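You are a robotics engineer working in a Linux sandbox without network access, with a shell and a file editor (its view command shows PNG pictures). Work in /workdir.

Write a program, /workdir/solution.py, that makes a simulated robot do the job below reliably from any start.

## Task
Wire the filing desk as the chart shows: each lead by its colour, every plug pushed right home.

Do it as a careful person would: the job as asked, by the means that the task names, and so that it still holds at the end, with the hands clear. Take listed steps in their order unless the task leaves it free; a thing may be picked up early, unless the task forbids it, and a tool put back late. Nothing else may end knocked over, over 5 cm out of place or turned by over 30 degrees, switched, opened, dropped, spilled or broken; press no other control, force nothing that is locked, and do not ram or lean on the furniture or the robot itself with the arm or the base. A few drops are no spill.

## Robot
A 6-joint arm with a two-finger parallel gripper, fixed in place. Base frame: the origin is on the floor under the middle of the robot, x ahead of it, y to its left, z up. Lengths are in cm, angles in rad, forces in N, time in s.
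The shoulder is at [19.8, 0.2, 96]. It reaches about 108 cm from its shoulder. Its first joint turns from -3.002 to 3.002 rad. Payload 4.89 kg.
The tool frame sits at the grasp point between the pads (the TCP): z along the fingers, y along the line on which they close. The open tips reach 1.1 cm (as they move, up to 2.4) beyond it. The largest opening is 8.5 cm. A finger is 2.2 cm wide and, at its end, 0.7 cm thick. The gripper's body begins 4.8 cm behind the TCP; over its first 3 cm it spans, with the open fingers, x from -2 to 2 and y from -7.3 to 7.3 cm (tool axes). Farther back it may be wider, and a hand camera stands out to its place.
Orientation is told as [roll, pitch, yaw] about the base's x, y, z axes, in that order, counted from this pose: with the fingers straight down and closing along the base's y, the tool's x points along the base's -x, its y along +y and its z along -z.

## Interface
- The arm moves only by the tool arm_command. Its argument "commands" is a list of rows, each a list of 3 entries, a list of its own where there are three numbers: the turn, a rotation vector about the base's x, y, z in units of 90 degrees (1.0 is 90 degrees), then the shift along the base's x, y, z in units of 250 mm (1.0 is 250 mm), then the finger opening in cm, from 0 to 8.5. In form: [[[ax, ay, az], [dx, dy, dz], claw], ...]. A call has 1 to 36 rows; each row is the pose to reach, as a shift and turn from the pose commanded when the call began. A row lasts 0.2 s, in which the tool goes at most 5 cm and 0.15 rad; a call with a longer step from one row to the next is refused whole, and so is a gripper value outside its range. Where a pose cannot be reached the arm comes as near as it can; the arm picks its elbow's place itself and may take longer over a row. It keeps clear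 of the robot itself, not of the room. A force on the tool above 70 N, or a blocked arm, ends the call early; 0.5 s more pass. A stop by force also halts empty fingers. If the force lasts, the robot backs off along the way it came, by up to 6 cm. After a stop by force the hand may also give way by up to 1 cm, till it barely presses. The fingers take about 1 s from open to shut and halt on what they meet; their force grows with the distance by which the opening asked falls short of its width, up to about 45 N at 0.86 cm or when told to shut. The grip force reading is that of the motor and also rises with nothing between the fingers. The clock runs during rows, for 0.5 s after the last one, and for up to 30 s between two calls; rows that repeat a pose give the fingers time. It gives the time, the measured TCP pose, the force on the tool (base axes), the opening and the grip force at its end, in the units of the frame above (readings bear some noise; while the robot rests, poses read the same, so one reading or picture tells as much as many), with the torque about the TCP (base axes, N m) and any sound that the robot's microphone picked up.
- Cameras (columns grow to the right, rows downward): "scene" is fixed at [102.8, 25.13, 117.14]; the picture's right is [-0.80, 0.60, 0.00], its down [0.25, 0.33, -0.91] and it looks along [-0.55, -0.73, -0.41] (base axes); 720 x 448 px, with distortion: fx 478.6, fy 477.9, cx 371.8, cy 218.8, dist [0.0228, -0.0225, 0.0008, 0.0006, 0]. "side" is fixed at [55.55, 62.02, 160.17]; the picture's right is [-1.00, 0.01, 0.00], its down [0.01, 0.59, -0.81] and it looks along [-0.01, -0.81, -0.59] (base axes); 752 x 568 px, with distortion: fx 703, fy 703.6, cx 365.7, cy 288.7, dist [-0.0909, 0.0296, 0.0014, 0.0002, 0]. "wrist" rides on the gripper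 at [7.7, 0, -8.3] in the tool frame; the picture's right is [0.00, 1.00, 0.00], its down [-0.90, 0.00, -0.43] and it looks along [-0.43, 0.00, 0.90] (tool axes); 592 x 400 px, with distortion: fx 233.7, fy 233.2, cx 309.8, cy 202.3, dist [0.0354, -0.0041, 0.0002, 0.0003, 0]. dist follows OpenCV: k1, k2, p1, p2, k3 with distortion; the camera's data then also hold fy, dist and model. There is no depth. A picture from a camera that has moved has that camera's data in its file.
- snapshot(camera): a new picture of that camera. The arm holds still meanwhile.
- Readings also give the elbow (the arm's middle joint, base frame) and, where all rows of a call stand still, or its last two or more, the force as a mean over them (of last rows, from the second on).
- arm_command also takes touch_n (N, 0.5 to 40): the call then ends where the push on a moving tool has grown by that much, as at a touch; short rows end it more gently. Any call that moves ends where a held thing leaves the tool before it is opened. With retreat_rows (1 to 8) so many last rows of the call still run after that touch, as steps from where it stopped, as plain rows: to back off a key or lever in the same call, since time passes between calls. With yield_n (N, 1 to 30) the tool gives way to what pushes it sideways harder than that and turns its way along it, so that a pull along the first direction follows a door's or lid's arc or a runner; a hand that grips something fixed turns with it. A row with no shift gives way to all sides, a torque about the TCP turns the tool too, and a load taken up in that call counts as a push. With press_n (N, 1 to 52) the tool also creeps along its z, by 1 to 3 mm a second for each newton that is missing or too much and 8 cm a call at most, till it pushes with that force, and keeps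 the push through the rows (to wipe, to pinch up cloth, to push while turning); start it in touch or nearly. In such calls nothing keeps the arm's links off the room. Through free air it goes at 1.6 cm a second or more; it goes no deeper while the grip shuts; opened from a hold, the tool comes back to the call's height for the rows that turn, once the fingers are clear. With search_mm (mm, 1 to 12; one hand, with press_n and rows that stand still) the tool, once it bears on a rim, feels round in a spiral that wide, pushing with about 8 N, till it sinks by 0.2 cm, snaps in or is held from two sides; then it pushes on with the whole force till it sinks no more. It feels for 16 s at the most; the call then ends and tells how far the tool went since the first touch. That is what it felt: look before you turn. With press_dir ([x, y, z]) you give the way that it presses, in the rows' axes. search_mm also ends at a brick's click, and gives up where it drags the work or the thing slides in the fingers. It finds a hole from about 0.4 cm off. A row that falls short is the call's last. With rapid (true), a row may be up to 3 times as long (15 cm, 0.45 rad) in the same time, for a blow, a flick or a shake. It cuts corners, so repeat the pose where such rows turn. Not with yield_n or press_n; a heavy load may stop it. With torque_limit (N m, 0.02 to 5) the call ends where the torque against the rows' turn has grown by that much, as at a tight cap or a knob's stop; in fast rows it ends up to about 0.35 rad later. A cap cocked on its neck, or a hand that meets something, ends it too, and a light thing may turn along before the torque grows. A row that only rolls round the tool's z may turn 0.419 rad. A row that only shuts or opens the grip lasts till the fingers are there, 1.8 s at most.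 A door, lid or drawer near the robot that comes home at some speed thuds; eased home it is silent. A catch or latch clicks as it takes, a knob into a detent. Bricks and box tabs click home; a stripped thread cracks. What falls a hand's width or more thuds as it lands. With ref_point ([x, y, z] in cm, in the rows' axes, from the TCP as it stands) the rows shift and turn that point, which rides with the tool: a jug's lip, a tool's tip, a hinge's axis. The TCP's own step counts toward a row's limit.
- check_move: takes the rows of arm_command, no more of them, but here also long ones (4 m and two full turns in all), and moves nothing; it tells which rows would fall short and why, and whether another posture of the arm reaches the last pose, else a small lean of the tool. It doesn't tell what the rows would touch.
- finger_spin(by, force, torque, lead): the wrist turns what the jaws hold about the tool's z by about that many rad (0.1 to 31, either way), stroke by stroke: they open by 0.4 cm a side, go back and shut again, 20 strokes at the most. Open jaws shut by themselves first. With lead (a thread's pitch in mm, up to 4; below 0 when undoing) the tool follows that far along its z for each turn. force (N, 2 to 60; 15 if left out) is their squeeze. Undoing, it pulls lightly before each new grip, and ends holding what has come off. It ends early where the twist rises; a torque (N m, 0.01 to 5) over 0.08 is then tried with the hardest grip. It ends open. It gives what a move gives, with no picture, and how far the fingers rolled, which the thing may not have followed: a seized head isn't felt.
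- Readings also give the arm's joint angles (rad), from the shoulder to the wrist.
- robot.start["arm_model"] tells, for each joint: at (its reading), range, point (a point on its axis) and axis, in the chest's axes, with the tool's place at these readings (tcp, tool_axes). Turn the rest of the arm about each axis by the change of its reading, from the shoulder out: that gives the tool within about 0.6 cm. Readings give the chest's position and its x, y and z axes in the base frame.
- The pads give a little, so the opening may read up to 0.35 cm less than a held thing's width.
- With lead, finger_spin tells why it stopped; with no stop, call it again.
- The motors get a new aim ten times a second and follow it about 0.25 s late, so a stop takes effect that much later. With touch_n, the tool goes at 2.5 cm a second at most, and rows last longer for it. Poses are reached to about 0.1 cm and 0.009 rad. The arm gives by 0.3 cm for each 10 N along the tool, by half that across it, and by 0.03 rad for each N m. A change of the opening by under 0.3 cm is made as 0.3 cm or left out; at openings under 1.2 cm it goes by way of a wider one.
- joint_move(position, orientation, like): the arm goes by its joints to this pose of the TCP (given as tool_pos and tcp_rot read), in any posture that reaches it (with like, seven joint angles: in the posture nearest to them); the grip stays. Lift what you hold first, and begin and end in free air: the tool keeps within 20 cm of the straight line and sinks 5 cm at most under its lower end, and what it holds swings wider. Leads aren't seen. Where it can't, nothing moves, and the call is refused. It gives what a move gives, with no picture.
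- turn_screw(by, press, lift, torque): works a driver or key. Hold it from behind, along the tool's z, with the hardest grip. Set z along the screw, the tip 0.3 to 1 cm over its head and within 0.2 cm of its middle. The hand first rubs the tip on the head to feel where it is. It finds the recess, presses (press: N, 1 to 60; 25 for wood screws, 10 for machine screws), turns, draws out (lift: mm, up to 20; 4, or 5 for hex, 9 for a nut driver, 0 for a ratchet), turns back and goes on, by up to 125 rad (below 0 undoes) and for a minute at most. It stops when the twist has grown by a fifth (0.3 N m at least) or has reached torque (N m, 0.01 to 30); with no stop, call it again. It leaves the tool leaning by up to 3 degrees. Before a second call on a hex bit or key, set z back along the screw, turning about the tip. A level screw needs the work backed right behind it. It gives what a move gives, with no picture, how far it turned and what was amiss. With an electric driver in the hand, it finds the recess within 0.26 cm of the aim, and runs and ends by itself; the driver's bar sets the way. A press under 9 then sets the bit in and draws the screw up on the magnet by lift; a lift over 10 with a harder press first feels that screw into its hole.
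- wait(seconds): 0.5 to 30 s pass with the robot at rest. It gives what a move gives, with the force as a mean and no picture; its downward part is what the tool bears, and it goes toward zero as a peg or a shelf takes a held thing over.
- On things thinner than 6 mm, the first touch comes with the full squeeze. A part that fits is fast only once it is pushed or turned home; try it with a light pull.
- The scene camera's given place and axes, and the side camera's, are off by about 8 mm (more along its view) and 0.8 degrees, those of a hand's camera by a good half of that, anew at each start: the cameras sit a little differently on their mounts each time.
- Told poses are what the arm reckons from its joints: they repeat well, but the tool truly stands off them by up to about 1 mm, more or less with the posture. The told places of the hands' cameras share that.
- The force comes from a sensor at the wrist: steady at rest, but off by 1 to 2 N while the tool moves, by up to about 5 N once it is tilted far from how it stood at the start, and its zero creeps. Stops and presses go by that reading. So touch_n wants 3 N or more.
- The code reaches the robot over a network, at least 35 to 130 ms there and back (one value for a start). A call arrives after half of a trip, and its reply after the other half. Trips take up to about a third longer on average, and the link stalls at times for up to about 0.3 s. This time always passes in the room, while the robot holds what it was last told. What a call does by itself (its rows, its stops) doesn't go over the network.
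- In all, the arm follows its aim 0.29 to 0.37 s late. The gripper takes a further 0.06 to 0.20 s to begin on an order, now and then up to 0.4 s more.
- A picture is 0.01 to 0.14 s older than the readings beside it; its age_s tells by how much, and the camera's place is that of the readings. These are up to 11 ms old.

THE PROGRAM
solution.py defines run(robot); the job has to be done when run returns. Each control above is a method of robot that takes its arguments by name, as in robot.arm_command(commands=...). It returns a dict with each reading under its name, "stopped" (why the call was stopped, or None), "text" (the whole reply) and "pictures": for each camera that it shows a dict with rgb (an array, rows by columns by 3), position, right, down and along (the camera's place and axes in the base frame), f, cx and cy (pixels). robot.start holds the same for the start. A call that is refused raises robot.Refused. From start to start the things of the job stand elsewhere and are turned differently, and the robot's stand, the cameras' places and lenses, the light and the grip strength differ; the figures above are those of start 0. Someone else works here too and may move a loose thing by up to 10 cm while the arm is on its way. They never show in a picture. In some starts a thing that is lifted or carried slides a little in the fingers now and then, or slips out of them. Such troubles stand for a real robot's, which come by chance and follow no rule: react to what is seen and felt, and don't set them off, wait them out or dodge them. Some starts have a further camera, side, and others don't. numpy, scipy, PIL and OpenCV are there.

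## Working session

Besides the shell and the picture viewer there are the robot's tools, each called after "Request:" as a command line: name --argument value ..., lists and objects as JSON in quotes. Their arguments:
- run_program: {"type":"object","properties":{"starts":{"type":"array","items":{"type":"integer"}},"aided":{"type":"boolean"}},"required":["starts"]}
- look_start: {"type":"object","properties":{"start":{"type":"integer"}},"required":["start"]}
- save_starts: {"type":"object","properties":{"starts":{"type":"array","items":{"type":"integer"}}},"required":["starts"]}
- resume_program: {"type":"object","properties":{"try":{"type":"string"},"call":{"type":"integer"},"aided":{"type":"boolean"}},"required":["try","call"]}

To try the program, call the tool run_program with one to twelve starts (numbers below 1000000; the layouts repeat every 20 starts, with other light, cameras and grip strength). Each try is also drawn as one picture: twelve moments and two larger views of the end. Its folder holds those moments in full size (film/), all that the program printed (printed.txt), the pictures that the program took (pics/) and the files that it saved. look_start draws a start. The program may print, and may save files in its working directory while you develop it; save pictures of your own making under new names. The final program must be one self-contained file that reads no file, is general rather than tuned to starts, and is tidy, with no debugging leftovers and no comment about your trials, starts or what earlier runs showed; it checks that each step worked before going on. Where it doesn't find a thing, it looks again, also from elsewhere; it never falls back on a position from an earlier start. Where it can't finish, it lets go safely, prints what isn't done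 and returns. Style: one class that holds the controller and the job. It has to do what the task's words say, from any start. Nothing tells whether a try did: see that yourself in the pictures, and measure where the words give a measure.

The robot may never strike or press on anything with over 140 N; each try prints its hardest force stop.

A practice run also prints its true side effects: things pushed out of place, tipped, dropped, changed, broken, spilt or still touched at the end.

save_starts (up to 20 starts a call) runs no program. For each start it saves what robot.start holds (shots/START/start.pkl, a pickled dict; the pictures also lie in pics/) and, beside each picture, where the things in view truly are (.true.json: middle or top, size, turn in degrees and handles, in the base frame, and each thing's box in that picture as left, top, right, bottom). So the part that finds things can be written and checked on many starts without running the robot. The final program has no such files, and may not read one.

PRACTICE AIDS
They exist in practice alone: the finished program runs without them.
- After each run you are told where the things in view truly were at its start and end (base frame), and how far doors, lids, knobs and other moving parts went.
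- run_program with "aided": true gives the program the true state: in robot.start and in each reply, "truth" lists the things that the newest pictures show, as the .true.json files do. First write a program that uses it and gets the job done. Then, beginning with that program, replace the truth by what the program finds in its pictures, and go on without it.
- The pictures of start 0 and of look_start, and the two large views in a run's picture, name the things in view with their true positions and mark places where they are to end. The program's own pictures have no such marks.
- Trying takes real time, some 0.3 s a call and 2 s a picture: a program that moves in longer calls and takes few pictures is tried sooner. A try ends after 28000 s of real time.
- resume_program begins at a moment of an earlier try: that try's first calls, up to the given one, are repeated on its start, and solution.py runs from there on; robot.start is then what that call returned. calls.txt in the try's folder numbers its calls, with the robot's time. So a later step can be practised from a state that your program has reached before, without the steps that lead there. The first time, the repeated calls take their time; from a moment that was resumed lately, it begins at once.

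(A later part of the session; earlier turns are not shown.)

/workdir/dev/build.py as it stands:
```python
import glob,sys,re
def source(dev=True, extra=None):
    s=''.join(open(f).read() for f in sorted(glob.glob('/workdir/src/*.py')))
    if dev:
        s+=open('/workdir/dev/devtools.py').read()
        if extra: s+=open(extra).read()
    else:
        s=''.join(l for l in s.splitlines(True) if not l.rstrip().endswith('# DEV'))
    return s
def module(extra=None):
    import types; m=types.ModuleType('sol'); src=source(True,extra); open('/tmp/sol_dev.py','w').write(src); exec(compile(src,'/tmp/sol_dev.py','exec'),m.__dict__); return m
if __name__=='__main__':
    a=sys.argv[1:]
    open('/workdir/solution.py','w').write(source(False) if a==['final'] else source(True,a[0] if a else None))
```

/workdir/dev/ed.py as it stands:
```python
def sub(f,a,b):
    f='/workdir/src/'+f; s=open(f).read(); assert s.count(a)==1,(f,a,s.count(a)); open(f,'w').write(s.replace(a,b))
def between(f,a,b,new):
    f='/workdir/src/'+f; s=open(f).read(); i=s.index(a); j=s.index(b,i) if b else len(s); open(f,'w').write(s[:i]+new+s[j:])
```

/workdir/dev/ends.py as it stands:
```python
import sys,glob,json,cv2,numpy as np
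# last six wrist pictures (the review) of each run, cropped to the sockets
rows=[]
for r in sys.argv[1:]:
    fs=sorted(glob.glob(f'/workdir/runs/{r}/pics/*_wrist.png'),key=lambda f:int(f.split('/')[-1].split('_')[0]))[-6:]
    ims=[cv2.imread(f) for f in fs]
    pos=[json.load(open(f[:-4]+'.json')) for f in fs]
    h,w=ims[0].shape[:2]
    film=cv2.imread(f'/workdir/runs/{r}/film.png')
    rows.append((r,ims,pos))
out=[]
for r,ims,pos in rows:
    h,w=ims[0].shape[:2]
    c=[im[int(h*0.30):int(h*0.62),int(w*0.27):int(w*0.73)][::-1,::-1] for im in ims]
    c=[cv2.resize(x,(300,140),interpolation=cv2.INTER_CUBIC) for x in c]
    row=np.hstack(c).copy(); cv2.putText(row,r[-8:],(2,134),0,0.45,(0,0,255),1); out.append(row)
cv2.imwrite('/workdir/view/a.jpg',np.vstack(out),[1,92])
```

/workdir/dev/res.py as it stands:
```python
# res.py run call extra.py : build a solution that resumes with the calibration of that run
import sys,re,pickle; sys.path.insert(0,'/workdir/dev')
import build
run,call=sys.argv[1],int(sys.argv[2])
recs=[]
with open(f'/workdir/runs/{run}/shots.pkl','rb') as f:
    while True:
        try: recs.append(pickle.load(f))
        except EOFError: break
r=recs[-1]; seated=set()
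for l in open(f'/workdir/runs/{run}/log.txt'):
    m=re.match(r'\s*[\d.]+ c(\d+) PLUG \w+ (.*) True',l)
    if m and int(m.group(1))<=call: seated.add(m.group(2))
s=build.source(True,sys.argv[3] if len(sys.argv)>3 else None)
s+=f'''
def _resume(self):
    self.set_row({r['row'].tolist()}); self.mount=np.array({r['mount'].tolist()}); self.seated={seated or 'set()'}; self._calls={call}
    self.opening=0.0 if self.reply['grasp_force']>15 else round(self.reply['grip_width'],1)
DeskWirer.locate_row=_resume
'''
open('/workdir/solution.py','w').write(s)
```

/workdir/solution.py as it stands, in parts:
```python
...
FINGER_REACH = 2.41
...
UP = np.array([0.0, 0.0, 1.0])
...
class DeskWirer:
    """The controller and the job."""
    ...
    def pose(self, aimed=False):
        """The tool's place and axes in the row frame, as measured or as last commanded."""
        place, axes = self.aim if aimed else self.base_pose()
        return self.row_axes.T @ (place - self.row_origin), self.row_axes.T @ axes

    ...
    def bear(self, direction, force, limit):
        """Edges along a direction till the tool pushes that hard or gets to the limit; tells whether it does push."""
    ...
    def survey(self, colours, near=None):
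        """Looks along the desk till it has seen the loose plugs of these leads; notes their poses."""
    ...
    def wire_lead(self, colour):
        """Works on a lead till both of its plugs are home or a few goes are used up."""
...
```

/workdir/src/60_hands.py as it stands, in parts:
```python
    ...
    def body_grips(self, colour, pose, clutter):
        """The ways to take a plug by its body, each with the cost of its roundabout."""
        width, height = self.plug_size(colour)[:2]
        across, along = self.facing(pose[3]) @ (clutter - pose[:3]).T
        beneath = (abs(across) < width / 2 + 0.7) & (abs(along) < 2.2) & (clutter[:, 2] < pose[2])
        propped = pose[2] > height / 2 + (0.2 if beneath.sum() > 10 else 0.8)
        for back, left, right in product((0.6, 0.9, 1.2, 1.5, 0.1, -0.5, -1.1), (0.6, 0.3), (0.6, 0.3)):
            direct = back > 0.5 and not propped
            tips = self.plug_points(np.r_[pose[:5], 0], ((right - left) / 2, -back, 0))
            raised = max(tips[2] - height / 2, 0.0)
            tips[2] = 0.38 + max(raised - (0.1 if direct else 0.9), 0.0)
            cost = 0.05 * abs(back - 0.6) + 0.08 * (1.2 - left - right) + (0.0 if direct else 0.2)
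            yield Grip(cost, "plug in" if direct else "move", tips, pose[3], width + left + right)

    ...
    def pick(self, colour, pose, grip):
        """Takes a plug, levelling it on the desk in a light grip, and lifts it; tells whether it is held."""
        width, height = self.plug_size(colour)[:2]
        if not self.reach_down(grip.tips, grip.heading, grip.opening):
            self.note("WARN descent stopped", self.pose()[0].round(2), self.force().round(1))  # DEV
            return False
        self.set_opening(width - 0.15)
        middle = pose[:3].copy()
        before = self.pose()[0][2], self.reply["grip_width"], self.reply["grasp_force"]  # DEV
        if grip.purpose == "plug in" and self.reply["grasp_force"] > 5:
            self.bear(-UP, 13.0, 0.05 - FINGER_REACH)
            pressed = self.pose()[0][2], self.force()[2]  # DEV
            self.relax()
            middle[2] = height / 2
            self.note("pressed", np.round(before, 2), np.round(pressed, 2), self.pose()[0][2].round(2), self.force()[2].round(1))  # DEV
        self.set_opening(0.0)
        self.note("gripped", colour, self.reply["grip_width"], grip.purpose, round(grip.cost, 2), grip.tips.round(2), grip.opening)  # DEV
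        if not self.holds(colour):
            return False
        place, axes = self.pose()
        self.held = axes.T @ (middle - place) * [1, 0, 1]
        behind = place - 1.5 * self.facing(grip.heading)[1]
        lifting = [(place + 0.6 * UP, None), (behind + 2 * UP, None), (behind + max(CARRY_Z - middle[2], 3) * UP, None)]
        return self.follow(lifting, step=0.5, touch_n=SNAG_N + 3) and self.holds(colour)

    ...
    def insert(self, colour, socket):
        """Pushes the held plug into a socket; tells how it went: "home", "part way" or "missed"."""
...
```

```bash
cd /workdir && cat > /tmp/e4.py <<'EOF'
import sys; sys.path.insert(0,'/workdir/dev')
from ed import *
sub('60_hands.py','''        for back, left, right in product((0.6, 0.9,''','''        leverage = np.interp(-pose[4], (0.05, 0.25), (0.6, 1.2))  # a plug on its nose is levelled from its rear
        for back, left, right in product((0.6, 0.9,''')
sub('60_hands.py','''0.05 * abs(back - 0.6)''','''0.05 * abs(back - leverage)''')
sub('60_hands.py','''            self.bear(-UP, 13.0, 0.05 - FINGER_REACH)
''','''            self.bear(-UP, np.interp(-pose[4], (0.05, 0.15), (13.0, 21.0)), 0.05 - FINGER_REACH)
''')
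EOF
python3 /tmp/e4.py
cat > dev/x_one.py <<'EOF'
def _one(self):
    c='COLOUR'; self.survey([c]); self.wire_lead(c)
DeskWirer.wire_desk=_one
EOF
grep "PLUG black" runs/025_start248/log.txt | head -1; python3 dev/lg.py 019_start134 | grep -B3 "c196 close"; sed s/COLOUR/black/ dev/x_one.py > /tmp/x.py; python3 dev/res.py 025_start248 $(grep "PLUG black" runs/025_start248/log.txt | head -1 | awk '{print substr($2,2)}') /tmp/x.py; tail -4 solution.py | cut -c1-400
```

```text
 573.1 c406 PLUG black filing computer POWER True
 248.8 c178 close white 0.66 [21.76 -8.48 0.63 -1.33 -0. 0.09]
 258.0 c182 gripped white 1.69 move 0.28 [22.25 -8.37 0.53] 2.9
 275.8 c186 lay down white 47.8 -8.0 2.6
 294.0 c196 close white 0.63 [47.51 -7.86 1.03 -0.49 -0.26 0.06]
def _resume(self):
    self.set_row([27.126240981693066, 78.11968682433483, 72.45826912438177, -0.7844559266586348]); self.mount=np.array([-0.5987234920874844, 0.002572980573896599, -0.2721768741127365, -0.0047066889495944704, 0.0015683065101237041, 0.005090708019606686]); self.seated={'filing computer SIGN', 'slip printer DATA', 'power unit C', 'backup drive DATA', 'filing computer BACKUP', 'filing computer PRINT',
    self.opening=0.0 if self.reply['grasp_force']>15 else round(self.reply['grip_width'],1)
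DeskWirer.locate_row=_resume
```

Request:
resume_program --try "025_start248" --call 406

```text
start 248: the program ran to its end; ended at 626 s after 42 calls; force stops 0; side effects: none; picture: runs/026_start248/film.png
truly, at the start (base frame, cm): green lead middle [17.2, 54.9, 72.7]; green plug middle [22.3, 63.2, 73.0], turned -51.0 degrees; green plug middle [26.4, 58.1, 73.0], turned -51.0 degrees; purple lead middle [14.8, 66.5, 72.8]; purple plug middle [18.7, 74.8, 73.0], turned -41.0 degrees; purple plug middle [22.5, 71.5, 73.0], turned -41.0 degrees; white lead middle [36.7, 48.7, 72.8]; white plug middle [39.9, 57.5, 73.0], turned -38.0 degrees; white plug middle [44.3, 54.1, 73.0], turned -38.0 degrees; yellow lead middle [55.4, 16.4, 72.6]; yellow plug middle [50.0, 29.5, 73.1], turned -17.0 degrees; yellow plug middle [67.3, 24.3, 73.1], turned -17.0 degrees; red lead middle [43.0, 36.3, 72.9]; red plug middle [49.7, 42.8, 73.1], turned -60.0 degrees; red plug middle [52.0, 38.3, 73.1], turned -62.0 degrees; black lead middle [38.0, 39.9, 73.0]
truly, at the end (base frame, cm): green lead middle [28.3, 64.8, 75.3]; green plug middle [26.3, 77.3, 76.3], turned -44.0 degrees; green plug middle [41.0, 62.5, 76.3], turned -45.0 degrees; purple lead middle [29.0, 62.5, 74.6]; purple plug middle [32.2, 71.3, 76.3], turned -45.0 degrees; purple plug middle [37.6, 66.0, 76.3], turned -45.0 degrees; white lead middle [44.8, 47.7, 74.7]; white plug middle [44.4, 59.1, 76.3], turned -45.0 degrees; white plug middle [56.2, 47.4, 76.3], turned -45.0 degrees; yellow lead middle [56.3, 16.9, 72.7]; yellow plug middle [54.9, 29.7, 73.1], turned -33.0 degrees; yellow plug middle [67.3, 24.3, 73.1], turned -17.0 degrees; red lead middle [59.3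, 32.7, 75.0]; red plug middle [59.9, 43.7, 76.3], turned -45.0 degrees; red plug middle [70.3, 33.3, 76.3], turned -46.0 degrees; black lead middle [50.5, 41.9, 75.0]
not done: the yellow lead is not home in filing computer NET
not done: the yellow lead is not home in line modem NET
not done: the orange lead is not home in power unit B
not done: the orange lead is not home in line modem POWER
```

```bash
cd /workdir && grep -E "close|pressed|gripped|push|shove|PLUG" runs/026_start248/log.txt | cut -c1-190; sed s/COLOUR/white/ dev/x_one.py > /tmp/x.py; grep -E " c18[6-9] | c19[01] " runs/019_start134/log.txt | cut -c1-90; python3 dev/res.py 019_start134 190 /tmp/x.py; grep -E "c99[4-6] " runs/020_start151/log.txt | cut -c1-90
```

```text
 585.4 c420 close black 0.67 [53.54 -6.24  0.86 -0.62 -0.22 -0.03] [[np.float64(0.71)], [np.float64(0.96)], [np.float64(0.99)]]
 598.5 c429 pressed [ 3.25  1.2  16.7 ] [ 2.56 22.6 ] 2.57 0.8
 599.5 c430 gripped black 1.2 plug in 0.0 [52.87 -7.2   0.8 ] 2.4
 617.2 c443 push black power unit A 0 0 [-0.07  0.07  0.02] [-0.4 -3.   0. ] [-0.05  0.79  0.02] [  0.4 -18.1   3.9] 0.0 [  1.  -27.6   5.7] True
 623.0 c446 PLUG black power unit A True
 275.8 c186 lay down white 47.8 -8.0 2.6
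 280.7 c187    mv 11 [47.8  -7.76  4.36] err [-0.05  0.01  0.03] [0. 0. 0.] F [-0.6 -0.   
 283.0 c188    mv 6 [47.8  -7.76  2.86] err [-0.   -0.03  0.09] [0. 0. 0.] F [-0.5  0.3  0
 284.3 c189    mv 1 [47.8  -7.79  2.95] err [0. 0. 0.] [0. 0. 0.] F [-0.5  0.2  0.6] w 2.8
 289.2 c190    mv 3 [47.8  -7.79 13.5 ] err [ 0.04  0.   -0.  ] [0. 0. 0.] F [-0.6  0.3  0
 290.5 c191    mv 3 [55.8 -6.3 13.5] err [-0.03  0.02 -0.01] [-0.002 -0.     0.   ] F [-0.
1484.6 c994    mv 1 [50.22 -5.97  7.68] err [-0.01 -0.01 -0.01] [ 0.001 -0.    -0.002] F [
1487.7 c995    mv 2 [50.22 -5.97 13.5 ] err [ 0.05 -0.01  0.01] [ 0.    -0.    -0.001] F [
1487.7 c995 PLUG red slip printer POWER False
1489.0 c996    mv 3 [51.22 -9.3  21.  ] err [-0.02  0.03  0.  ] [-0.004  0.003  0.004] F [
```

Request:
resume_program --try "019_start134" --call 190

```text
start 134: the program ran to its end; ended at 506 s after 140 calls; force stops 1, the hardest at 95 N; side effects: none; picture: runs/027_start134/film.png
truly, at the start (base frame, cm): green lead middle [46.1, 44.8, 72.7]; green plug middle [54.8, 49.1, 73.0], turned -83.0 degrees; green plug middle [55.6, 42.7, 73.0], turned -83.0 degrees; purple lead middle [48.7, 60.5, 72.8]; purple plug middle [56.1, 66.1, 73.0], turned -69.0 degrees; purple plug middle [57.9, 61.4, 73.0], turned -69.0 degrees; white lead middle [59.6, 47.8, 73.1]; white plug middle [67.0, 51.3, 73.0], turned -85.0 degrees; white plug middle [67.4, 45.8, 73.0], turned -86.0 degrees; yellow lead middle [53.3, -1.2, 72.7]; yellow plug middle [63.4, 8.4, 73.1], turned -85.0 degrees; yellow plug middle [65.1, -9.5, 73.1], turned -85.0 degrees; red lead middle [56.2, 19.1, 72.8]; red plug middle [65.1, 21.4, 73.1], turned -92.0 degrees; red plug middle [65.0, 16.2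, 73.1], turned -92.0 degrees; black lead middle [48.3, 29.1, 72.7]
truly, at the end (base frame, cm): green lead middle [61.4, 49.1, 74.8]; green plug middle [68.2, 61.0, 76.3], turned -86.0 degrees; green plug middle [68.2, 40.1, 76.2], turned -90.0 degrees; purple lead middle [48.7, 60.5, 72.8]; purple plug middle [56.1, 66.1, 73.0], turned -69.0 degrees; purple plug middle [57.9, 61.4, 73.0], turned -69.0 degrees; white lead middle [61.0, 28.4, 74.9]; white plug middle [68.3, 35.4, 76.3], turned -90.0 degrees; white plug middle [68.2, 18.8, 76.3], turned -90.0 degrees; yellow lead middle [53.3, -1.2, 72.7]; yellow plug middle [63.4, 8.4, 73.1], turned -85.0 degrees; yellow plug middle [65.1, -9.5, 73.1], turned -85.0 degrees; red lead middle [56.2, 19.1, 72.8]; red plug middle [65.1, 21.4, 73.1], turned -92.0 degrees; red plug middle [65.0, 16.2, 73.1], turned -92.0 degrees; black lead middle [48.6, 29.1, 72.8]
not done: the purple lead is not home in backup drive DATA
not done: the purple lead is not home in filing computer BACKUP
not done: the yellow lead is not home in filing computer NET
not done: the yellow lead is not home in line modem NET
not done: the red lead is not home in slip printer POWER
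not done: the red lead is not home in power unit C
not done: the black lead is not home in filing computer POWER
not done: the black lead is not home in power unit A
not done: the orange lead is not home in power unit B
not done: the orange lead is not home in line modem POWER
```

```bash
cd /workdir && grep -E "stopped in" runs/019_start134/log.txt | grep -v "as much as was asked" | cut -c1-260; echo ---; grep -E "stopped in" runs/027_start134/log.txt | grep -v "as much as was asked" | cut -c1-260; echo ---; grep -E "close|pressed|gripped|push|shove|PLUG|lay|WARN|pinched" runs/027_start134/log.txt | sed 's/\[\[np.*//' | tr -s ' ' | cut -c1-170
```

```text
 234.0 c167    mv 1 [22.48 -7.62  3.53] err [-0.03 -0.05  0.12] [ 0.002  0.007 -0.002] F [-0.1 -1.3  4. ] w 1.51 0.0  stopped in row 1: the force on the tool passed its limit at 95 N (the readings are from after the stop); the commanded pose is now the measure
---
---
 306.7 c206 close white 0.65 [47.53 -7.92 0.96 -0.52 -0.27 -0.14] 
 319.3 c215 pressed [ 3.45 1.72 18.9 ] [ 2.66 20.2 ] 2.68 2.0
 320.4 c216 gripped white 1.69 plug in 0.0 [46.95 -8.92 1. ] 2.9
 339.1 c228 push white slip printer DATA 0 0 [-0.05 0.07 0.02] [-0.9 -3.5 0.3] [-0.01 0.74 0.03] [ 1.3 -19.1 4.2] -0.0 [ 0.4 -26.6 6. ] True
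 345.2 c231 PLUG white slip printer DATA True
 352.4 c239 close white 0.66 [18.86 -7.72 0.91 1.49 -0.24 -0.12] 
 361.5 c243 gripped white 2.03 move 0.32 [18.38 -7.53 0.38] 2.6
 361.5 c243 WARN released [18.7 -7.6 2.7] 2.03 None
 367.6 c245 PLUG white filing computer PRINT False
 375.9 c253 close white 0.67 [18.8 -7.7 0.87 1.49 -0.21 -0.12] 
 385.4 c257 gripped white 2.0 move 0.5 [18.91 -7.56 0.38] 2.6
 385.4 c257 WARN released [19.2 -7.6 2.8] 2.0 None
 391.5 c259 PLUG white filing computer PRINT False
 399.8 c267 close white 0.67 [18.83 -7.76 0.89 1.5 -0.21 -0.13] 
 409.6 c271 gripped white 2.0 move 0.52 [17.76 -7.68 0.38] 2.9
 409.6 c271 WARN released [18.1 -7.7 2.7] 2.0 None
 415.9 c273 PLUG white filing computer PRINT False
 424.3 c281 close white 0.68 [18.72 -7.74 0.89 1.5 -0.22 -0.11] 
 441.4 c291 gripped white 1.72 move 0.56 [19.87 -7.98 0.38] 2.5999999999999996
 450.7 c295 lay down white 25.7 -6.5 2.6
 468.9 c305 close white 0.63 [25.43 -6.4 0.54 0.39 -0. 0. ] 
 479.3 c312 pressed [ 2.82 1.69 17.2 ] [ 2.82 13. ] 2.82 0.7
 480.4 c313 gripped white 1.69 plug in 0.0 [25.66 -6.96 0.38] 2.9
 498.1 c325 push white filing computer PRINT 0 0 [-0.05 0.13 -0. ] [-1.1 -3.5 0.7] [-0.02 0.92 0.02] [ 2.3 -18.3 3.4] 0.12 [ 1.6 -26.6 5.4] True
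 503.7 c328 PLUG white filing computer PRINT True
```

```bash
cd /workdir && ls runs/027_start134/pics | head -4; ls runs/027_start134/pics | wc -l; grep -n "def shots" -A14 dev/common.py; python3 dev/cl.py 027_start134 239 267 2>&1 | cut -c1-150
```

```text
226_wrist.json
226_wrist.png
228_wrist.json
228_wrist.png
62
20:def shots(d):
21-    out=[]
22-    with open(f'{d}/shots.pkl','rb') as f:
23-        while True:
24-            try: r=pickle.load(f)
25-            except EOFError: break
26-            out.append(r)
27-    files=[x for x in sorted(glob.glob(f'{d}/pics/*.png'),key=lambda s:int(s.split('/')[-1].split('_')[0])) if not x.split('/')[-1].startswith('000_')]
28-    files=files[len(files)-len(out):] if len(files)>=len(out) else files
29-    for r,f in zip(out,files): r['file']=f; r['rgb']=cv2.imread(f)[...,::-1].copy()
30-    return out
31-def mont(ims,n,name='/workdir/view/a.jpg'):
32-    h=max(i.shape[0] for i in ims); w=max(i.shape[1] for i in ims)
33-    ims=[np.pad(i,((0,h-i.shape[0]),(0,w-i.shape[1]),(0,0))) for i in ims]
34-    while len(ims)%n: ims.append(np.zeros_like(ims[0]))
close white 0.66 [18.86 -7.72  0.91  1.49 -0.24 -0.12] [[np.float64(0.99)], [np.float64(0.99)], [np.float64(1.0)]]
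grips {'plug in': 9, 'move': np.float64(0.32), 'pull': np.float64(0.67)} 18
239 ('move', array([18.4, -7.5,  0.4])) 0.5
close white 0.67 [18.83 -7.76  0.89  1.5  -0.21 -0.13] [[np.float64(0.97)], [np.float64(1.0)], [np.float64(0.97)]]
grips {'plug in': 9, 'move': np.float64(0.31), 'pull': np.float64(0.66)} 18
267 ('move', array([18.4, -7.6,  0.4])) 0.4
```

View /workdir/view/a.jpg

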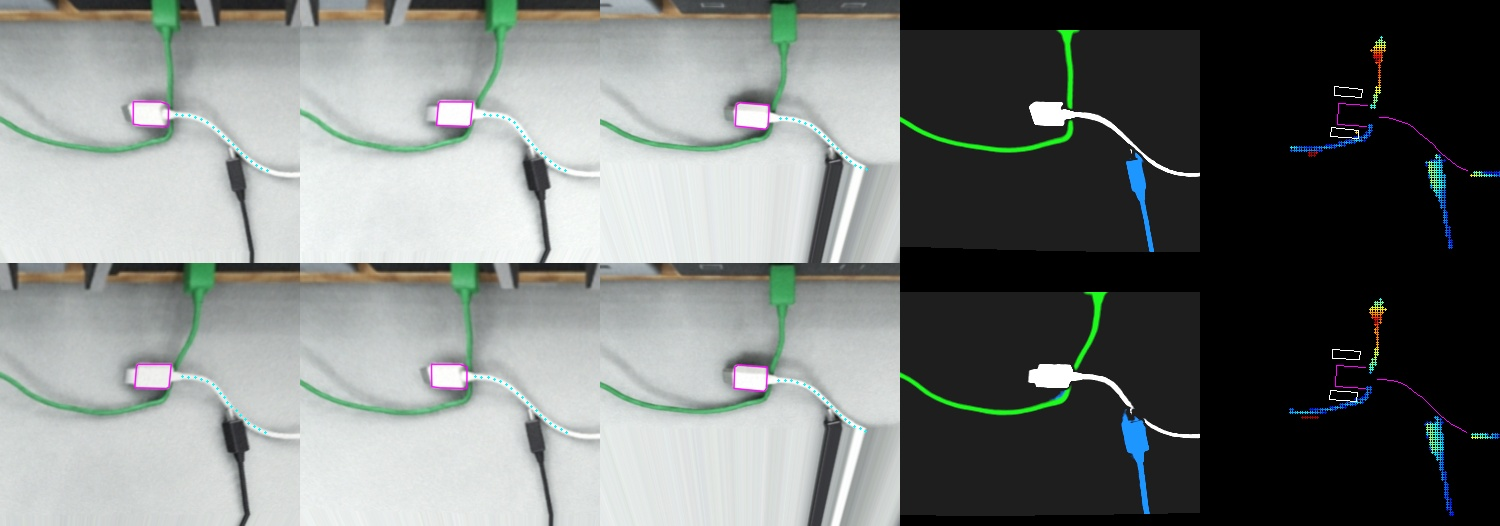

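```bash
cd /workdir && python3 dev/build.py final && cp solution.py dev/final_v2.py && diff dev/final_v1.py solution.py; awk 'length>120{print FNR": "$0}' solution.py; grep -nE "# DEV|self\.(note|trace|keep|tag)\b|open\(" solution.py
```

```text
841a842
>         leverage = np.interp(-pose[4], (0.05, 0.25), (0.6, 1.2))  # a plug on its nose is levelled from its rear
847c848
<             cost = 0.05 * abs(back - 0.6) + 0.08 * (1.2 - left - right) + (0.0 if direct else 0.2)
---
>             cost = 0.05 * abs(back - leverage) + 0.08 * (1.2 - left - right) + (0.0 if direct else 0.2)
864c865,866
<             astray = np.linalg.norm(end - np.clip(end, (-5, -17), (77, -10))) + max(5 - np.linalg.norm(path[1]), 0)
---
>             drawn = np.linalg.norm((tips + path[1] - cable[0])[:2]) - 0.5 * i
>             astray = np.linalg.norm(end - np.clip(end, (-5, -17), (77, -10))) + max(5 - drawn, 0)
914c916
<             self.bear(-UP, 13.0, 0.05 - FINGER_REACH)
---
>             self.bear(-UP, np.interp(-pose[4], (0.05, 0.15), (13.0, 21.0)), 0.05 - FINGER_REACH)
1085c1087,1088
<             if (grip and grip.cost < 0.6) or len(cable) < 12 or len(plans) > 3:
---
>             good = grip and grip.cost < 0.4 + len(plans) / 15
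>             if good or len(cable) < 6 * (len(plans) - 1) or len(plans) > 6:
```

Request:
run_program --starts '[300,301,302,303,304,305,306,307,308,309]'

```text
start 300: the program ran to its end; ended at 813 s after 550 calls; force stops 0; side effects: none; picture: runs/028_start300/film.png
truly, at the start (base frame, cm): green lead middle [61.6, -20.5, 72.8]; green plug middle [68.8, -27.0, 73.0], turned -151.0 degrees; green plug middle [63.2, -30.1, 73.1], turned -153.0 degrees; purple lead middle [78.9, -12.9, 72.8]; purple plug middle [83.9, -20.7, 73.0], turned -163.0 degrees; purple plug middle [79.1, -22.1, 73.0], turned -163.0 degrees; white lead middle [64.6, -30.6, 72.8]; white plug middle [71.5, -36.9, 73.0], turned -150.0 degrees; white plug middle [66.8, -39.7, 73.0], turned -150.0 degrees; yellow lead middle [22.5, -51.2, 72.1]; yellow plug middle [36.5, -53.2, 73.1], turned -137.0 degrees; yellow plug middle [23.3, -65.4, 73.1], turned -137.0 degrees; red lead middle [41.5, -47.9, 72.8]; red plug middle [48.8, -53.6, 73.1], turned -144.0 degrees; red plug middle [44.6, -56.7, 73.1], turned -144.0 degrees; black lead middle [51.7, -41.7, 72.8]
truly, at the end (base frame, cm): green lead middle [68.4, -32.1, 74.6]; green plug middle [80.9, -29.8, 76.3], turned -135.0 degrees; green plug middle [66.1, -44.6, 76.3], turned -135.0 degrees; purple lead middle [66.0, -32.4, 74.7]; purple plug middle [74.9, -35.8, 76.3], turned -135.0 degrees; purple plug middle [69.5, -41.2, 76.3], turned -135.0 degrees; white lead middle [51.4, -48.2, 74.6]; white plug middle [62.7, -48.0, 76.3], turned -135.0 degrees; white plug middle [51.0, -59.7, 76.3], turned -135.0 degrees; yellow lead middle [38.8, -60.8, 74.9]; yellow plug middle [56.0, -54.9, 76.3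], turned -134.0 degrees; yellow plug middle [32.5, -78.4, 76.3], turned -135.0 degrees; red lead middle [36.4, -63.0, 74.4]; red plug middle [47.3, -63.4, 76.3], turned -135.0 degrees; red plug middle [36.8, -73.9, 76.3], turned -136.0 degrees; black lead middle [45.6, -54.2, 74.5]

start 301: the program ran to its end; ended at 874 s after 621 calls; force stops 0; side effects: none; picture: runs/028_start301/film.png
truly, at the start (base frame, cm): green lead middle [37.4, 43.8, 72.9]; green plug middle [40.0, 53.2, 73.0], turned -35.0 degrees; green plug middle [45.4, 49.4, 73.1], turned -35.0 degrees; purple lead middle [39.6, 57.2, 72.8]; purple plug middle [45.3, 64.1, 73.0], turned -49.0 degrees; purple plug middle [48.5, 60.3, 73.0], turned -49.0 degrees; white lead middle [45.0, 48.1, 72.8]; white plug middle [50.0, 56.1, 73.0], turned -49.0 degrees; white plug middle [53.6, 51.9, 73.0], turned -49.0 degrees; yellow lead middle [71.1, 18.5, 72.7]; yellow plug middle [74.7, 32.3, 73.1], turned -53.0 degrees; yellow plug middle [85.4, 17.8, 73.1], turned -53.0 degrees; red lead middle [44.3, 35.5, 72.9]; red plug middle [51.9, 40.8, 73.1], turned -72.0 degrees; red plug middle [53.6, 35.8, 73.1], turned -71.0 degrees; black lead middle [51.8, 38.3, 72.8]
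truly, at the end (base frame, cm): green lead middle [42.7, 57.6, 75.1]; green plug middle [40.4, 70.2, 76.3], turned -44.0 degrees; green plug middle [55.2, 55.5, 76.3], turned -46.0 degrees; purple lead middle [42.4, 56.3, 74.5]; purple plug middle [46.4, 64.2, 76.3], turned -45.0 degrees; purple plug middle [51.8, 58.9, 76.3], turned -45.0 degrees; white lead middle [58.9, 40.7, 74.6]; white plug middle [58.6, 52.1, 76.3], turned -45.0 degrees; white plug middle [70.3, 40.3, 76.3], turned -45.0 degrees; yellow lead middle [71.9, 28.4, 74.1]; yellow plug middle [65.5, 45.4, 76.3], turned -45.0 degrees; yellow plug middle [89.0, 21.9, 76.3], turned -45.0 degrees; red lead middle [73.7, 25.8, 74.4]; red plug middle [74.0, 36.7, 76.3], turned -45.0 degrees; red plug middle [84.5, 26.2, 76.3], turned -45.0 degrees; black lead middle [64.9, 34.9, 74.6]

start 302: the program ran to its end; ended at 795 s after 614 calls; force stops 0; side effects: none; picture: runs/028_start302/film.png
truly, at the start (base frame, cm): green lead middle [24.0, 77.2, 72.8]; green plug middle [27.1, 86.4, 73.0], turned -38.0 degrees; green plug middle [32.2, 82.4, 73.0], turned -38.0 degrees; purple lead middle [11.9, 89.5, 72.8]; purple plug middle [20.1, 93.8, 73.0], turned -78.0 degrees; purple plug middle [21.1, 88.9, 73.0], turned -78.0 degrees; white lead middle [33.6, 68.4, 72.8]; white plug middle [36.1, 77.5, 73.0], turned -33.0 degrees; white plug middle [40.7, 74.5, 73.0], turned -33.0 degrees; yellow lead middle [52.6, 31.9, 72.4]; yellow plug middle [49.8, 45.9, 73.1], turned -28.0 degrees; yellow plug middle [65.7, 37.4, 73.1], turned -28.0 degrees; red lead middle [46.4, 47.1, 72.8]; red plug middle [48.0, 56.0, 73.1], turned -23.0 degrees; red plug middle [52.8, 54.0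, 73.1], turned -23.0 degrees; black lead middle [41.5, 59.4, 72.8]
truly, at the end (base frame, cm): green lead middle [28.6, 79.1, 74.4]; green plug middle [26.2, 91.4, 76.2], turned -45.0 degrees; green plug middle [41.0, 76.7, 76.3], turned -46.0 degrees; purple lead middle [28.9, 76.6, 74.8]; purple plug middle [32.3, 85.5, 76.3], turned -45.0 degrees; purple plug middle [37.6, 80.1, 76.3], turned -45.0 degrees; white lead middle [44.7, 61.9, 74.8]; white plug middle [44.4, 73.3, 76.3], turned -45.0 degrees; white plug middle [56.2, 61.6, 76.3], turned -45.0 degrees; yellow lead middle [57.3, 49.5, 75.0]; yellow plug middle [51.4, 66.6, 76.3], turned -45.0 degrees; yellow plug middle [74.8, 43.2, 76.3], turned -45.0 degrees; red lead middle [59.4, 47.1, 74.4]; red plug middle [59.9, 57.9, 76.3], turned -45.0 degrees; red plug middle [70.3, 47.4, 76.3], turned -46.0 degrees; black lead middle [50.7, 56.1, 74.6]

start 303: the program ran to its end; ended at 804 s after 540 calls; force stops 0; side effects: none; picture: runs/028_start303/film.png
truly, at the start (base frame, cm): green lead middle [13.3, 67.2, 72.8]; green plug middle [18.8, 75.3, 73.0], turned -54.0 degrees; green plug middle [22.7, 70.0, 73.0], turned -54.0 degrees; purple lead middle [-1.0, 78.5, 72.8]; purple plug middle [6.1, 84.3, 73.0], turned -67.0 degrees; purple plug middle [8.1, 79.7, 73.0], turned -67.0 degrees; white lead middle [19.3, 57.6, 72.8]; white plug middle [24.3, 65.5, 73.0], turned -49.0 degrees; white plug middle [27.9, 61.4, 73.0], turned -49.0 degrees; yellow lead middle [38.0, 22.5, 72.2]; yellow plug middle [41.4, 36.3, 73.1], turned -53.0 degrees; yellow plug middle [52.3, 21.9, 73.1], turned -53.0 degrees; red lead middle [37.5, 43.0, 72.8]; red plug middle [42.0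, 51.1, 73.1], turned -45.0 degrees; red plug middle [45.6, 47.4, 73.1], turned -45.0 degrees; black lead middle [24.0, 49.0, 72.8]
truly, at the end (base frame, cm): green lead middle [17.9, 68.3, 74.9]; green plug middle [15.6, 80.9, 76.3], turned -45.0 degrees; green plug middle [30.4, 66.1, 76.3], turned -45.0 degrees; purple lead middle [18.3, 66.0, 74.7]; purple plug middle [21.6, 74.9, 76.3], turned -45.0 degrees; purple plug middle [27.0, 69.5, 76.3], turned -45.0 degrees; white lead middle [34.1, 51.3, 74.7]; white plug middle [33.8, 62.7, 76.3], turned -45.0 degrees; white plug middle [45.5, 51.0, 76.3], turned -45.0 degrees; yellow lead middle [46.7, 38.9, 74.9]; yellow plug middle [40.8, 56.0, 76.3], turned -44.0 degrees; yellow plug middle [64.2, 32.6, 76.3], turned -45.0 degrees; red lead middle [48.9, 36.4, 74.4]; red plug middle [49.3, 47.3, 76.3], turned -45.0 degrees; red plug middle [59.7, 36.8, 76.3], turned -45.0 degrees; black lead middle [40.0, 45.5, 74.6]

start 304: the program ran to its end; ended at 1009 s after 686 calls; force stops 0; side effects: none; picture: runs/028_start304/film.png
truly, at the start (base frame, cm): green lead middle [65.3, -13.8, 72.9]; green plug middle [75.0, -16.1, 73.0], turned -119.0 degrees; green plug middle [71.5, -20.7, 73.1], turned -117.0 degrees; purple lead middle [72.1, 0.2, 72.7]; purple plug middle [75.9, -8.3, 73.0], turned -172.0 degrees; purple plug middle [70.9, -9.0, 73.0], turned -172.0 degrees; white lead middle [69.1, -19.5, 72.8]; white plug middle [76.4, -25.5, 73.0], turned -149.0 degrees; white plug middle [71.6, -28.3, 73.0], turned -143.0 degrees; yellow lead middle [32.5, -44.5, 72.8]; yellow plug middle [47.1, -41.1, 73.2], turned -113.0 degrees; yellow plug middle [38.0, -56.9,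 73.1], turned -114.0 degrees; red lead middle [44.1, -38.7, 72.8]; red plug middle [51.5, -44.1, 73.1], turned -144.0 degrees; red plug middle [47.5, -47.4, 73.1], turned -141.0 degrees; black lead middle [51.5, -30.9, 72.8]
truly, at the end (base frame, cm): green lead middle [71.7, -21.4, 75.1]; green plug middle [84.4, -19.2, 76.3], turned -135.0 degrees; green plug middle [69.6, -33.9, 76.2], turned -135.0 degrees; purple lead middle [69.5, -22.0, 74.5]; purple plug middle [78.4, -25.2, 76.3], turned -135.0 degrees; purple plug middle [73.0, -30.6, 76.3], turned -135.0 degrees; white lead middle [55.2, -37.4, 74.5]; white plug middle [66.2, -37.4, 76.3], turned -135.0 degrees; white plug middle [54.5, -49.1, 76.3], turned -135.0 degrees; yellow lead middle [42.4, -50.5, 74.5]; yellow plug middle [59.6, -44.3, 76.3], turned -134.0 degrees; yellow plug middle [36.1, -67.8, 76.3], turned -136.0 degrees; red lead middle [40.0, -52.4, 74.4]; red plug middle [50.8, -52.8, 76.3], turned -135.0 degrees; red plug middle [40.4, -63.3, 76.3], turned -135.0 degrees; black lead middle [49.0, -43.6, 74.6]

start 305: the program ran to its end; ended at 835 s after 587 calls; force stops 0; side effects: none; picture: runs/028_start305/film.png
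truly, at the start (base frame, cm): green lead middle [29.5, 64.9, 72.8]; green plug middle [31.5, 74.4, 73.0], turned -31.0 degrees; green plug middle [37.1, 71.1, 73.0], turned -31.0 degrees; purple lead middle [21.4, 80.4, 72.8]; purple plug middle [24.2, 89.2, 73.0], turned -34.0 degrees; purple plug middle [28.3, 86.4, 73.0], turned -34.0 degrees; white lead middle [34.2, 58.6, 72.8]; white plug middle [38.4, 67.0, 73.0], turned -43.0 degrees; white plug middle [42.4, 63.2, 73.0], turned -43.0 degrees; yellow lead middle [66.7, 29.2, 72.7]; yellow plug middle [67.1, 43.4, 73.1], turned -41.0 degrees; yellow plug middle [80.7, 31.6, 73.1], turned -41.0 degrees; red lead middle [46.5, 39.4, 72.7]; red plug middle [51.1, 47.5, 73.1], turned -45.0 degrees; red plug middle [54.6, 43.9, 73.1], turned -45.0 degrees; black lead middle [47.1, 52.3, 72.8]
truly, at the end (base frame, cm): green lead middle [35.6, 71.8, 74.8]; green plug middle [33.3, 84.4, 76.3], turned -45.0 degrees; green plug middle [48.1, 69.6, 76.3], turned -46.0 degrees; purple lead middle [35.9, 69.6, 74.8]; purple plug middle [39.3, 78.4, 76.3], turned -45.0 degrees; purple plug middle [44.7, 73.0, 76.3], turned -45.0 degrees; white lead middle [51.9, 54.7, 74.7]; white plug middle [51.5, 66.2, 76.3], turned -45.0 degrees; white plug middle [63.3, 54.5, 76.3], turned -45.0 degrees; yellow lead middle [64.7, 42.5, 74.1]; yellow plug middle [58.5, 59.6, 76.3], turned -45.0 degrees; yellow plug middle [81.9, 36.1, 76.3], turned -45.0 degrees; red lead middle [66.7, 39.8, 74.4]; red plug middle [66.9, 50.8, 76.3], turned -45.0 degrees; red plug middle [77.4, 40.4, 76.3], turned -45.0 degrees; black lead middle [57.8, 49.0, 74.6]

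start 306: the program ran to its end; ended at 870 s after 638 calls; force stops 0; side effects: none; picture: runs/028_start306/film.png
truly, at the start (base frame, cm): green lead middle [28.9, 65.9, 72.8]; green plug middle [31.5, 75.3, 73.0], turned -35.0 degrees; green plug middle [36.8, 71.6, 73.0], turned -35.0 degrees; purple lead middle [19.6, 79.9, 72.8]; purple plug middle [27.7, 84.4, 73.0], turned -77.0 degrees; purple plug middle [28.8, 79.5, 73.0], turned -77.0 degrees; white lead middle [35.2, 59.5, 72.8]; white plug middle [40.6, 67.2, 73.0], turned -52.0 degrees; white plug middle [43.9, 62.8, 73.0], turned -52.0 degrees; yellow lead middle [65.4, 28.3, 72.8]; yellow plug middle [63.1, 42.3, 73.1], turned -29.0 degrees; yellow plug middle [78.7, 33.4, 73.2], turned -32.0 degrees; red lead middle [57.0, 43.9, 72.8]; red plug middle [58.4, 53.1, 73.1], turned -25.0 degrees; red plug middle [63.1, 50.9, 73.1], turned -25.0 degrees; black lead middle [46.8, 51.7, 72.8]
truly, at the end (base frame, cm): green lead middle [35.6, 71.8, 74.9]; green plug middle [33.3, 84.4, 76.3], turned -45.0 degrees; green plug middle [48.1, 69.6, 76.3], turned -45.0 degrees; purple lead middle [35.0, 71.0, 74.8]; purple plug middle [39.3, 78.4, 76.3], turned -45.0 degrees; purple plug middle [44.7, 73.0, 76.3], turned -45.0 degrees; white lead middle [51.8, 54.8, 74.8]; white plug middle [51.5, 66.2, 76.3], turned -45.0 degrees; white plug middle [63.2, 54.5, 76.3], turned -45.0 degrees; yellow lead middle [65.6, 42.3, 75.3]; yellow plug middle [58.4, 59.6, 76.3], turned -44.0 degrees; yellow plug middle [81.9, 36.1, 76.3], turned -46.0 degrees; red lead middle [66.6, 39.9, 74.3]; red plug middle [66.9, 50.8, 76.3], turned -45.0 degrees; red plug middle [77.4, 40.4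, 76.3], turned -46.0 degrees; black lead middle [57.7, 49.0, 74.7]

start 307: the program ran to its end; ended at 811 s after 565 calls; force stops 0; side effects: none; picture: runs/028_start307/film.png
truly, at the start (base frame, cm): green lead middle [22.6, 62.4, 72.9]; green plug middle [31.7, 66.5, 73.1], turned -83.0 degrees; green plug middle [31.8, 60.1, 73.0], turned -82.0 degrees; purple lead middle [21.0, 67.6, 72.8]; purple plug middle [22.2, 76.8, 73.0], turned -21.0 degrees; purple plug middle [26.6, 74.8, 73.0], turned -24.0 degrees; white lead middle [37.0, 55.3, 72.8]; white plug middle [43.1, 62.4, 73.0], turned -58.0 degrees; white plug middle [46.0, 57.7, 73.0], turned -58.0 degrees; yellow lead middle [57.3, 22.7, 72.7]; yellow plug middle [62.4, 36.0, 73.1], turned -60.0 degrees; yellow plug middle [71.4, 20.4, 73.1], turned -60.0 degrees; red lead middle [49.4, 35.3, 72.9]; red plug middle [55.2, 42.6, 73.1], turned -55.0 degrees; red plug middle [58.2, 38.3, 73.1], turned -54.0 degrees; black lead middle [48.5, 43.2, 72.8]
truly, at the end (base frame, cm): green lead middle [35.6, 64.8, 74.9]; green plug middle [33.3, 77.3, 76.3], turned -45.0 degrees; green plug middle [48.1, 62.6, 76.3], turned -45.0 degrees; purple lead middle [36.0, 62.5, 74.8]; purple plug middle [39.3, 71.3, 76.3], turned -45.0 degrees; purple plug middle [44.7, 65.9, 76.3], turned -45.0 degrees; white lead middle [51.8, 47.7, 74.7]; white plug middle [51.5, 59.2, 76.3], turned -45.0 degrees; white plug middle [63.2, 47.4, 76.3], turned -45.0 degrees; yellow lead middle [64.4, 35.3, 74.9]; yellow plug middle [58.4, 52.5, 76.3], turned -44.0 degrees; yellow plug middle [81.9, 29.0, 76.3], turned -45.0 degrees; red lead middle [66.6, 32.8, 74.4]; red plug middle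 [66.9, 43.7, 76.3], turned -45.0 degrees; red plug middle [77.4, 33.3, 76.3], turned -45.0 degrees; black lead middle [57.7, 42.0, 74.6]

start 308: the program ran to its end; ended at 975 s after 631 calls; force stops 0; side effects: none; picture: runs/028_start308/film.png
truly, at the start (base frame, cm): green lead middle [17.2, 54.9, 72.7]; green plug middle [22.4, 63.2, 73.0], turned -51.0 degrees; green plug middle [26.4, 58.1, 73.0], turned -51.0 degrees; purple lead middle [14.8, 66.5, 72.8]; purple plug middle [18.7, 74.8, 73.0], turned -41.0 degrees; purple plug middle [22.5, 71.5, 73.0], turned -41.0 degrees; white lead middle [36.7, 48.6, 72.8]; white plug middle [39.9, 57.5, 73.0], turned -38.0 degrees; white plug middle [44.3, 54.1, 73.0], turned -38.0 degrees; yellow lead middle [55.5, 16.4, 72.6]; yellow plug middle [50.0, 29.5, 73.1], turned -17.0 degrees; yellow plug middle [67.3, 24.3, 73.1], turned -17.0 degrees; red lead middle [43.0, 36.3, 72.9]; red plug middle [49.7, 42.8, 73.1], turned -60.0 degrees; red plug middle [52.0, 38.2, 73.1], turned -62.0 degrees; black lead middle [38.0, 39.9, 73.0]
truly, at the end (base frame, cm): green lead middle [28.4, 64.8, 75.3]; green plug middle [26.3, 77.3, 76.3], turned -45.0 degrees; green plug middle [41.0, 62.5, 76.3], turned -45.0 degrees; purple lead middle [29.0, 62.5, 74.6]; purple plug middle [32.3, 71.3, 76.3], turned -45.0 degrees; purple plug middle [37.7, 65.9, 76.3], turned -45.0 degrees; white lead middle [44.8, 47.7, 74.7]; white plug middle [44.4, 59.1, 76.3], turned -45.0 degrees; white plug middle [56.2, 47.4, 76.3], turned -45.0 degrees; yellow lead middle [57.3, 35.2, 74.9]; yellow plug middle [51.4, 52.5, 76.3], turned -44.0 degrees; yellow plug middle [74.9, 29.0, 76.3], turned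 -45.0 degrees; red lead middle [59.5, 32.9, 74.4]; red plug middle [59.9, 43.7, 76.3], turned -45.0 degrees; red plug middle [70.3, 33.3, 76.3], turned -45.0 degrees; black lead middle [50.8, 41.9, 74.4]

start 309: the program ran to its end; ended at 895 s after 576 calls; force stops 0; side effects: none; picture: runs/028_start309/film.png
truly, at the start (base frame, cm): green lead middle [17.6, 64.8, 72.8]; green plug middle [24.6, 71.5, 73.0], turned -66.0 degrees; green plug middle [27.3, 65.6, 73.0], turned -66.0 degrees; purple lead middle [14.2, 74.0, 72.8]; purple plug middle [16.1, 83.0, 73.0], turned -28.0 degrees; purple plug middle [20.6, 80.6, 73.0], turned -28.0 degrees; white lead middle [28.2, 61.2, 72.8]; white plug middle [34.0, 68.6, 73.0], turned -57.0 degrees; white plug middle [37.0, 64.0, 73.0], turned -57.0 degrees; yellow lead middle [54.0, 36.8, 72.8]; yellow plug middle [56.4, 50.4, 73.1], turned -47.0 degrees; yellow plug middle [68.8, 37.4, 73.1], turned -46.0 degrees; red lead middle [46.9, 37.3, 72.8]; red plug middle [46.5, 46.5, 73.1], turned -14.0 degrees; red plug middle [51.5, 45.4, 73.1], turned -14.0 degrees; black lead middle [41.5, 50.5, 72.8]
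truly, at the end (base frame, cm): green lead middle [28.5, 72.0, 74.8]; green plug middle [26.3, 84.4, 76.3], turned -45.0 degrees; green plug middle [41.0, 69.6, 76.3], turned -45.0 degrees; purple lead middle [28.9, 69.6, 74.6]; purple plug middle [32.3, 78.4, 76.2], turned -45.0 degrees; purple plug middle [37.6, 73.0, 76.3], turned -45.0 degrees; white lead middle [44.8, 54.6, 74.8]; white plug middle [44.4, 66.2, 76.3], turned -45.0 degrees; white plug middle [56.2, 54.5, 76.3], turned -45.0 degrees; yellow lead middle [57.6, 42.5, 74.3]; yellow plug middle [51.4, 59.6, 76.3], turned -44.0 degrees; yellow plug middle [74.8, 36.1, 76.3], turned -45.0 degrees; red lead middle [59.6, 39.8, 74.4]; red plug middle [59.9, 50.8, 76.3], turned -45.0 degrees; red plug middle [70.3, 40.4, 76.3], turned -45.0 degrees; black lead middle [50.6, 49.1, 74.6]
```

```bash
cd /workdir && cmp solution.py dev/final_v2.py && wc -c runs/028_*/printed.txt && python3 dev/ends.py 028_start30{0,1,2,3,4,5,6,7,8,9} && wc -l solution.py
```

```text
0 runs/028_start300/printed.txt
0 runs/028_start301/printed.txt
0 runs/028_start302/printed.txt
0 runs/028_start303/printed.txt
0 runs/028_start304/printed.txt
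0 runs/028_start305/printed.txt
0 runs/028_start306/printed.txt
0 runs/028_start307/printed.txt
0 runs/028_start308/printed.txt
0 runs/028_start309/printed.txt
0 total
1193 solution.py
```

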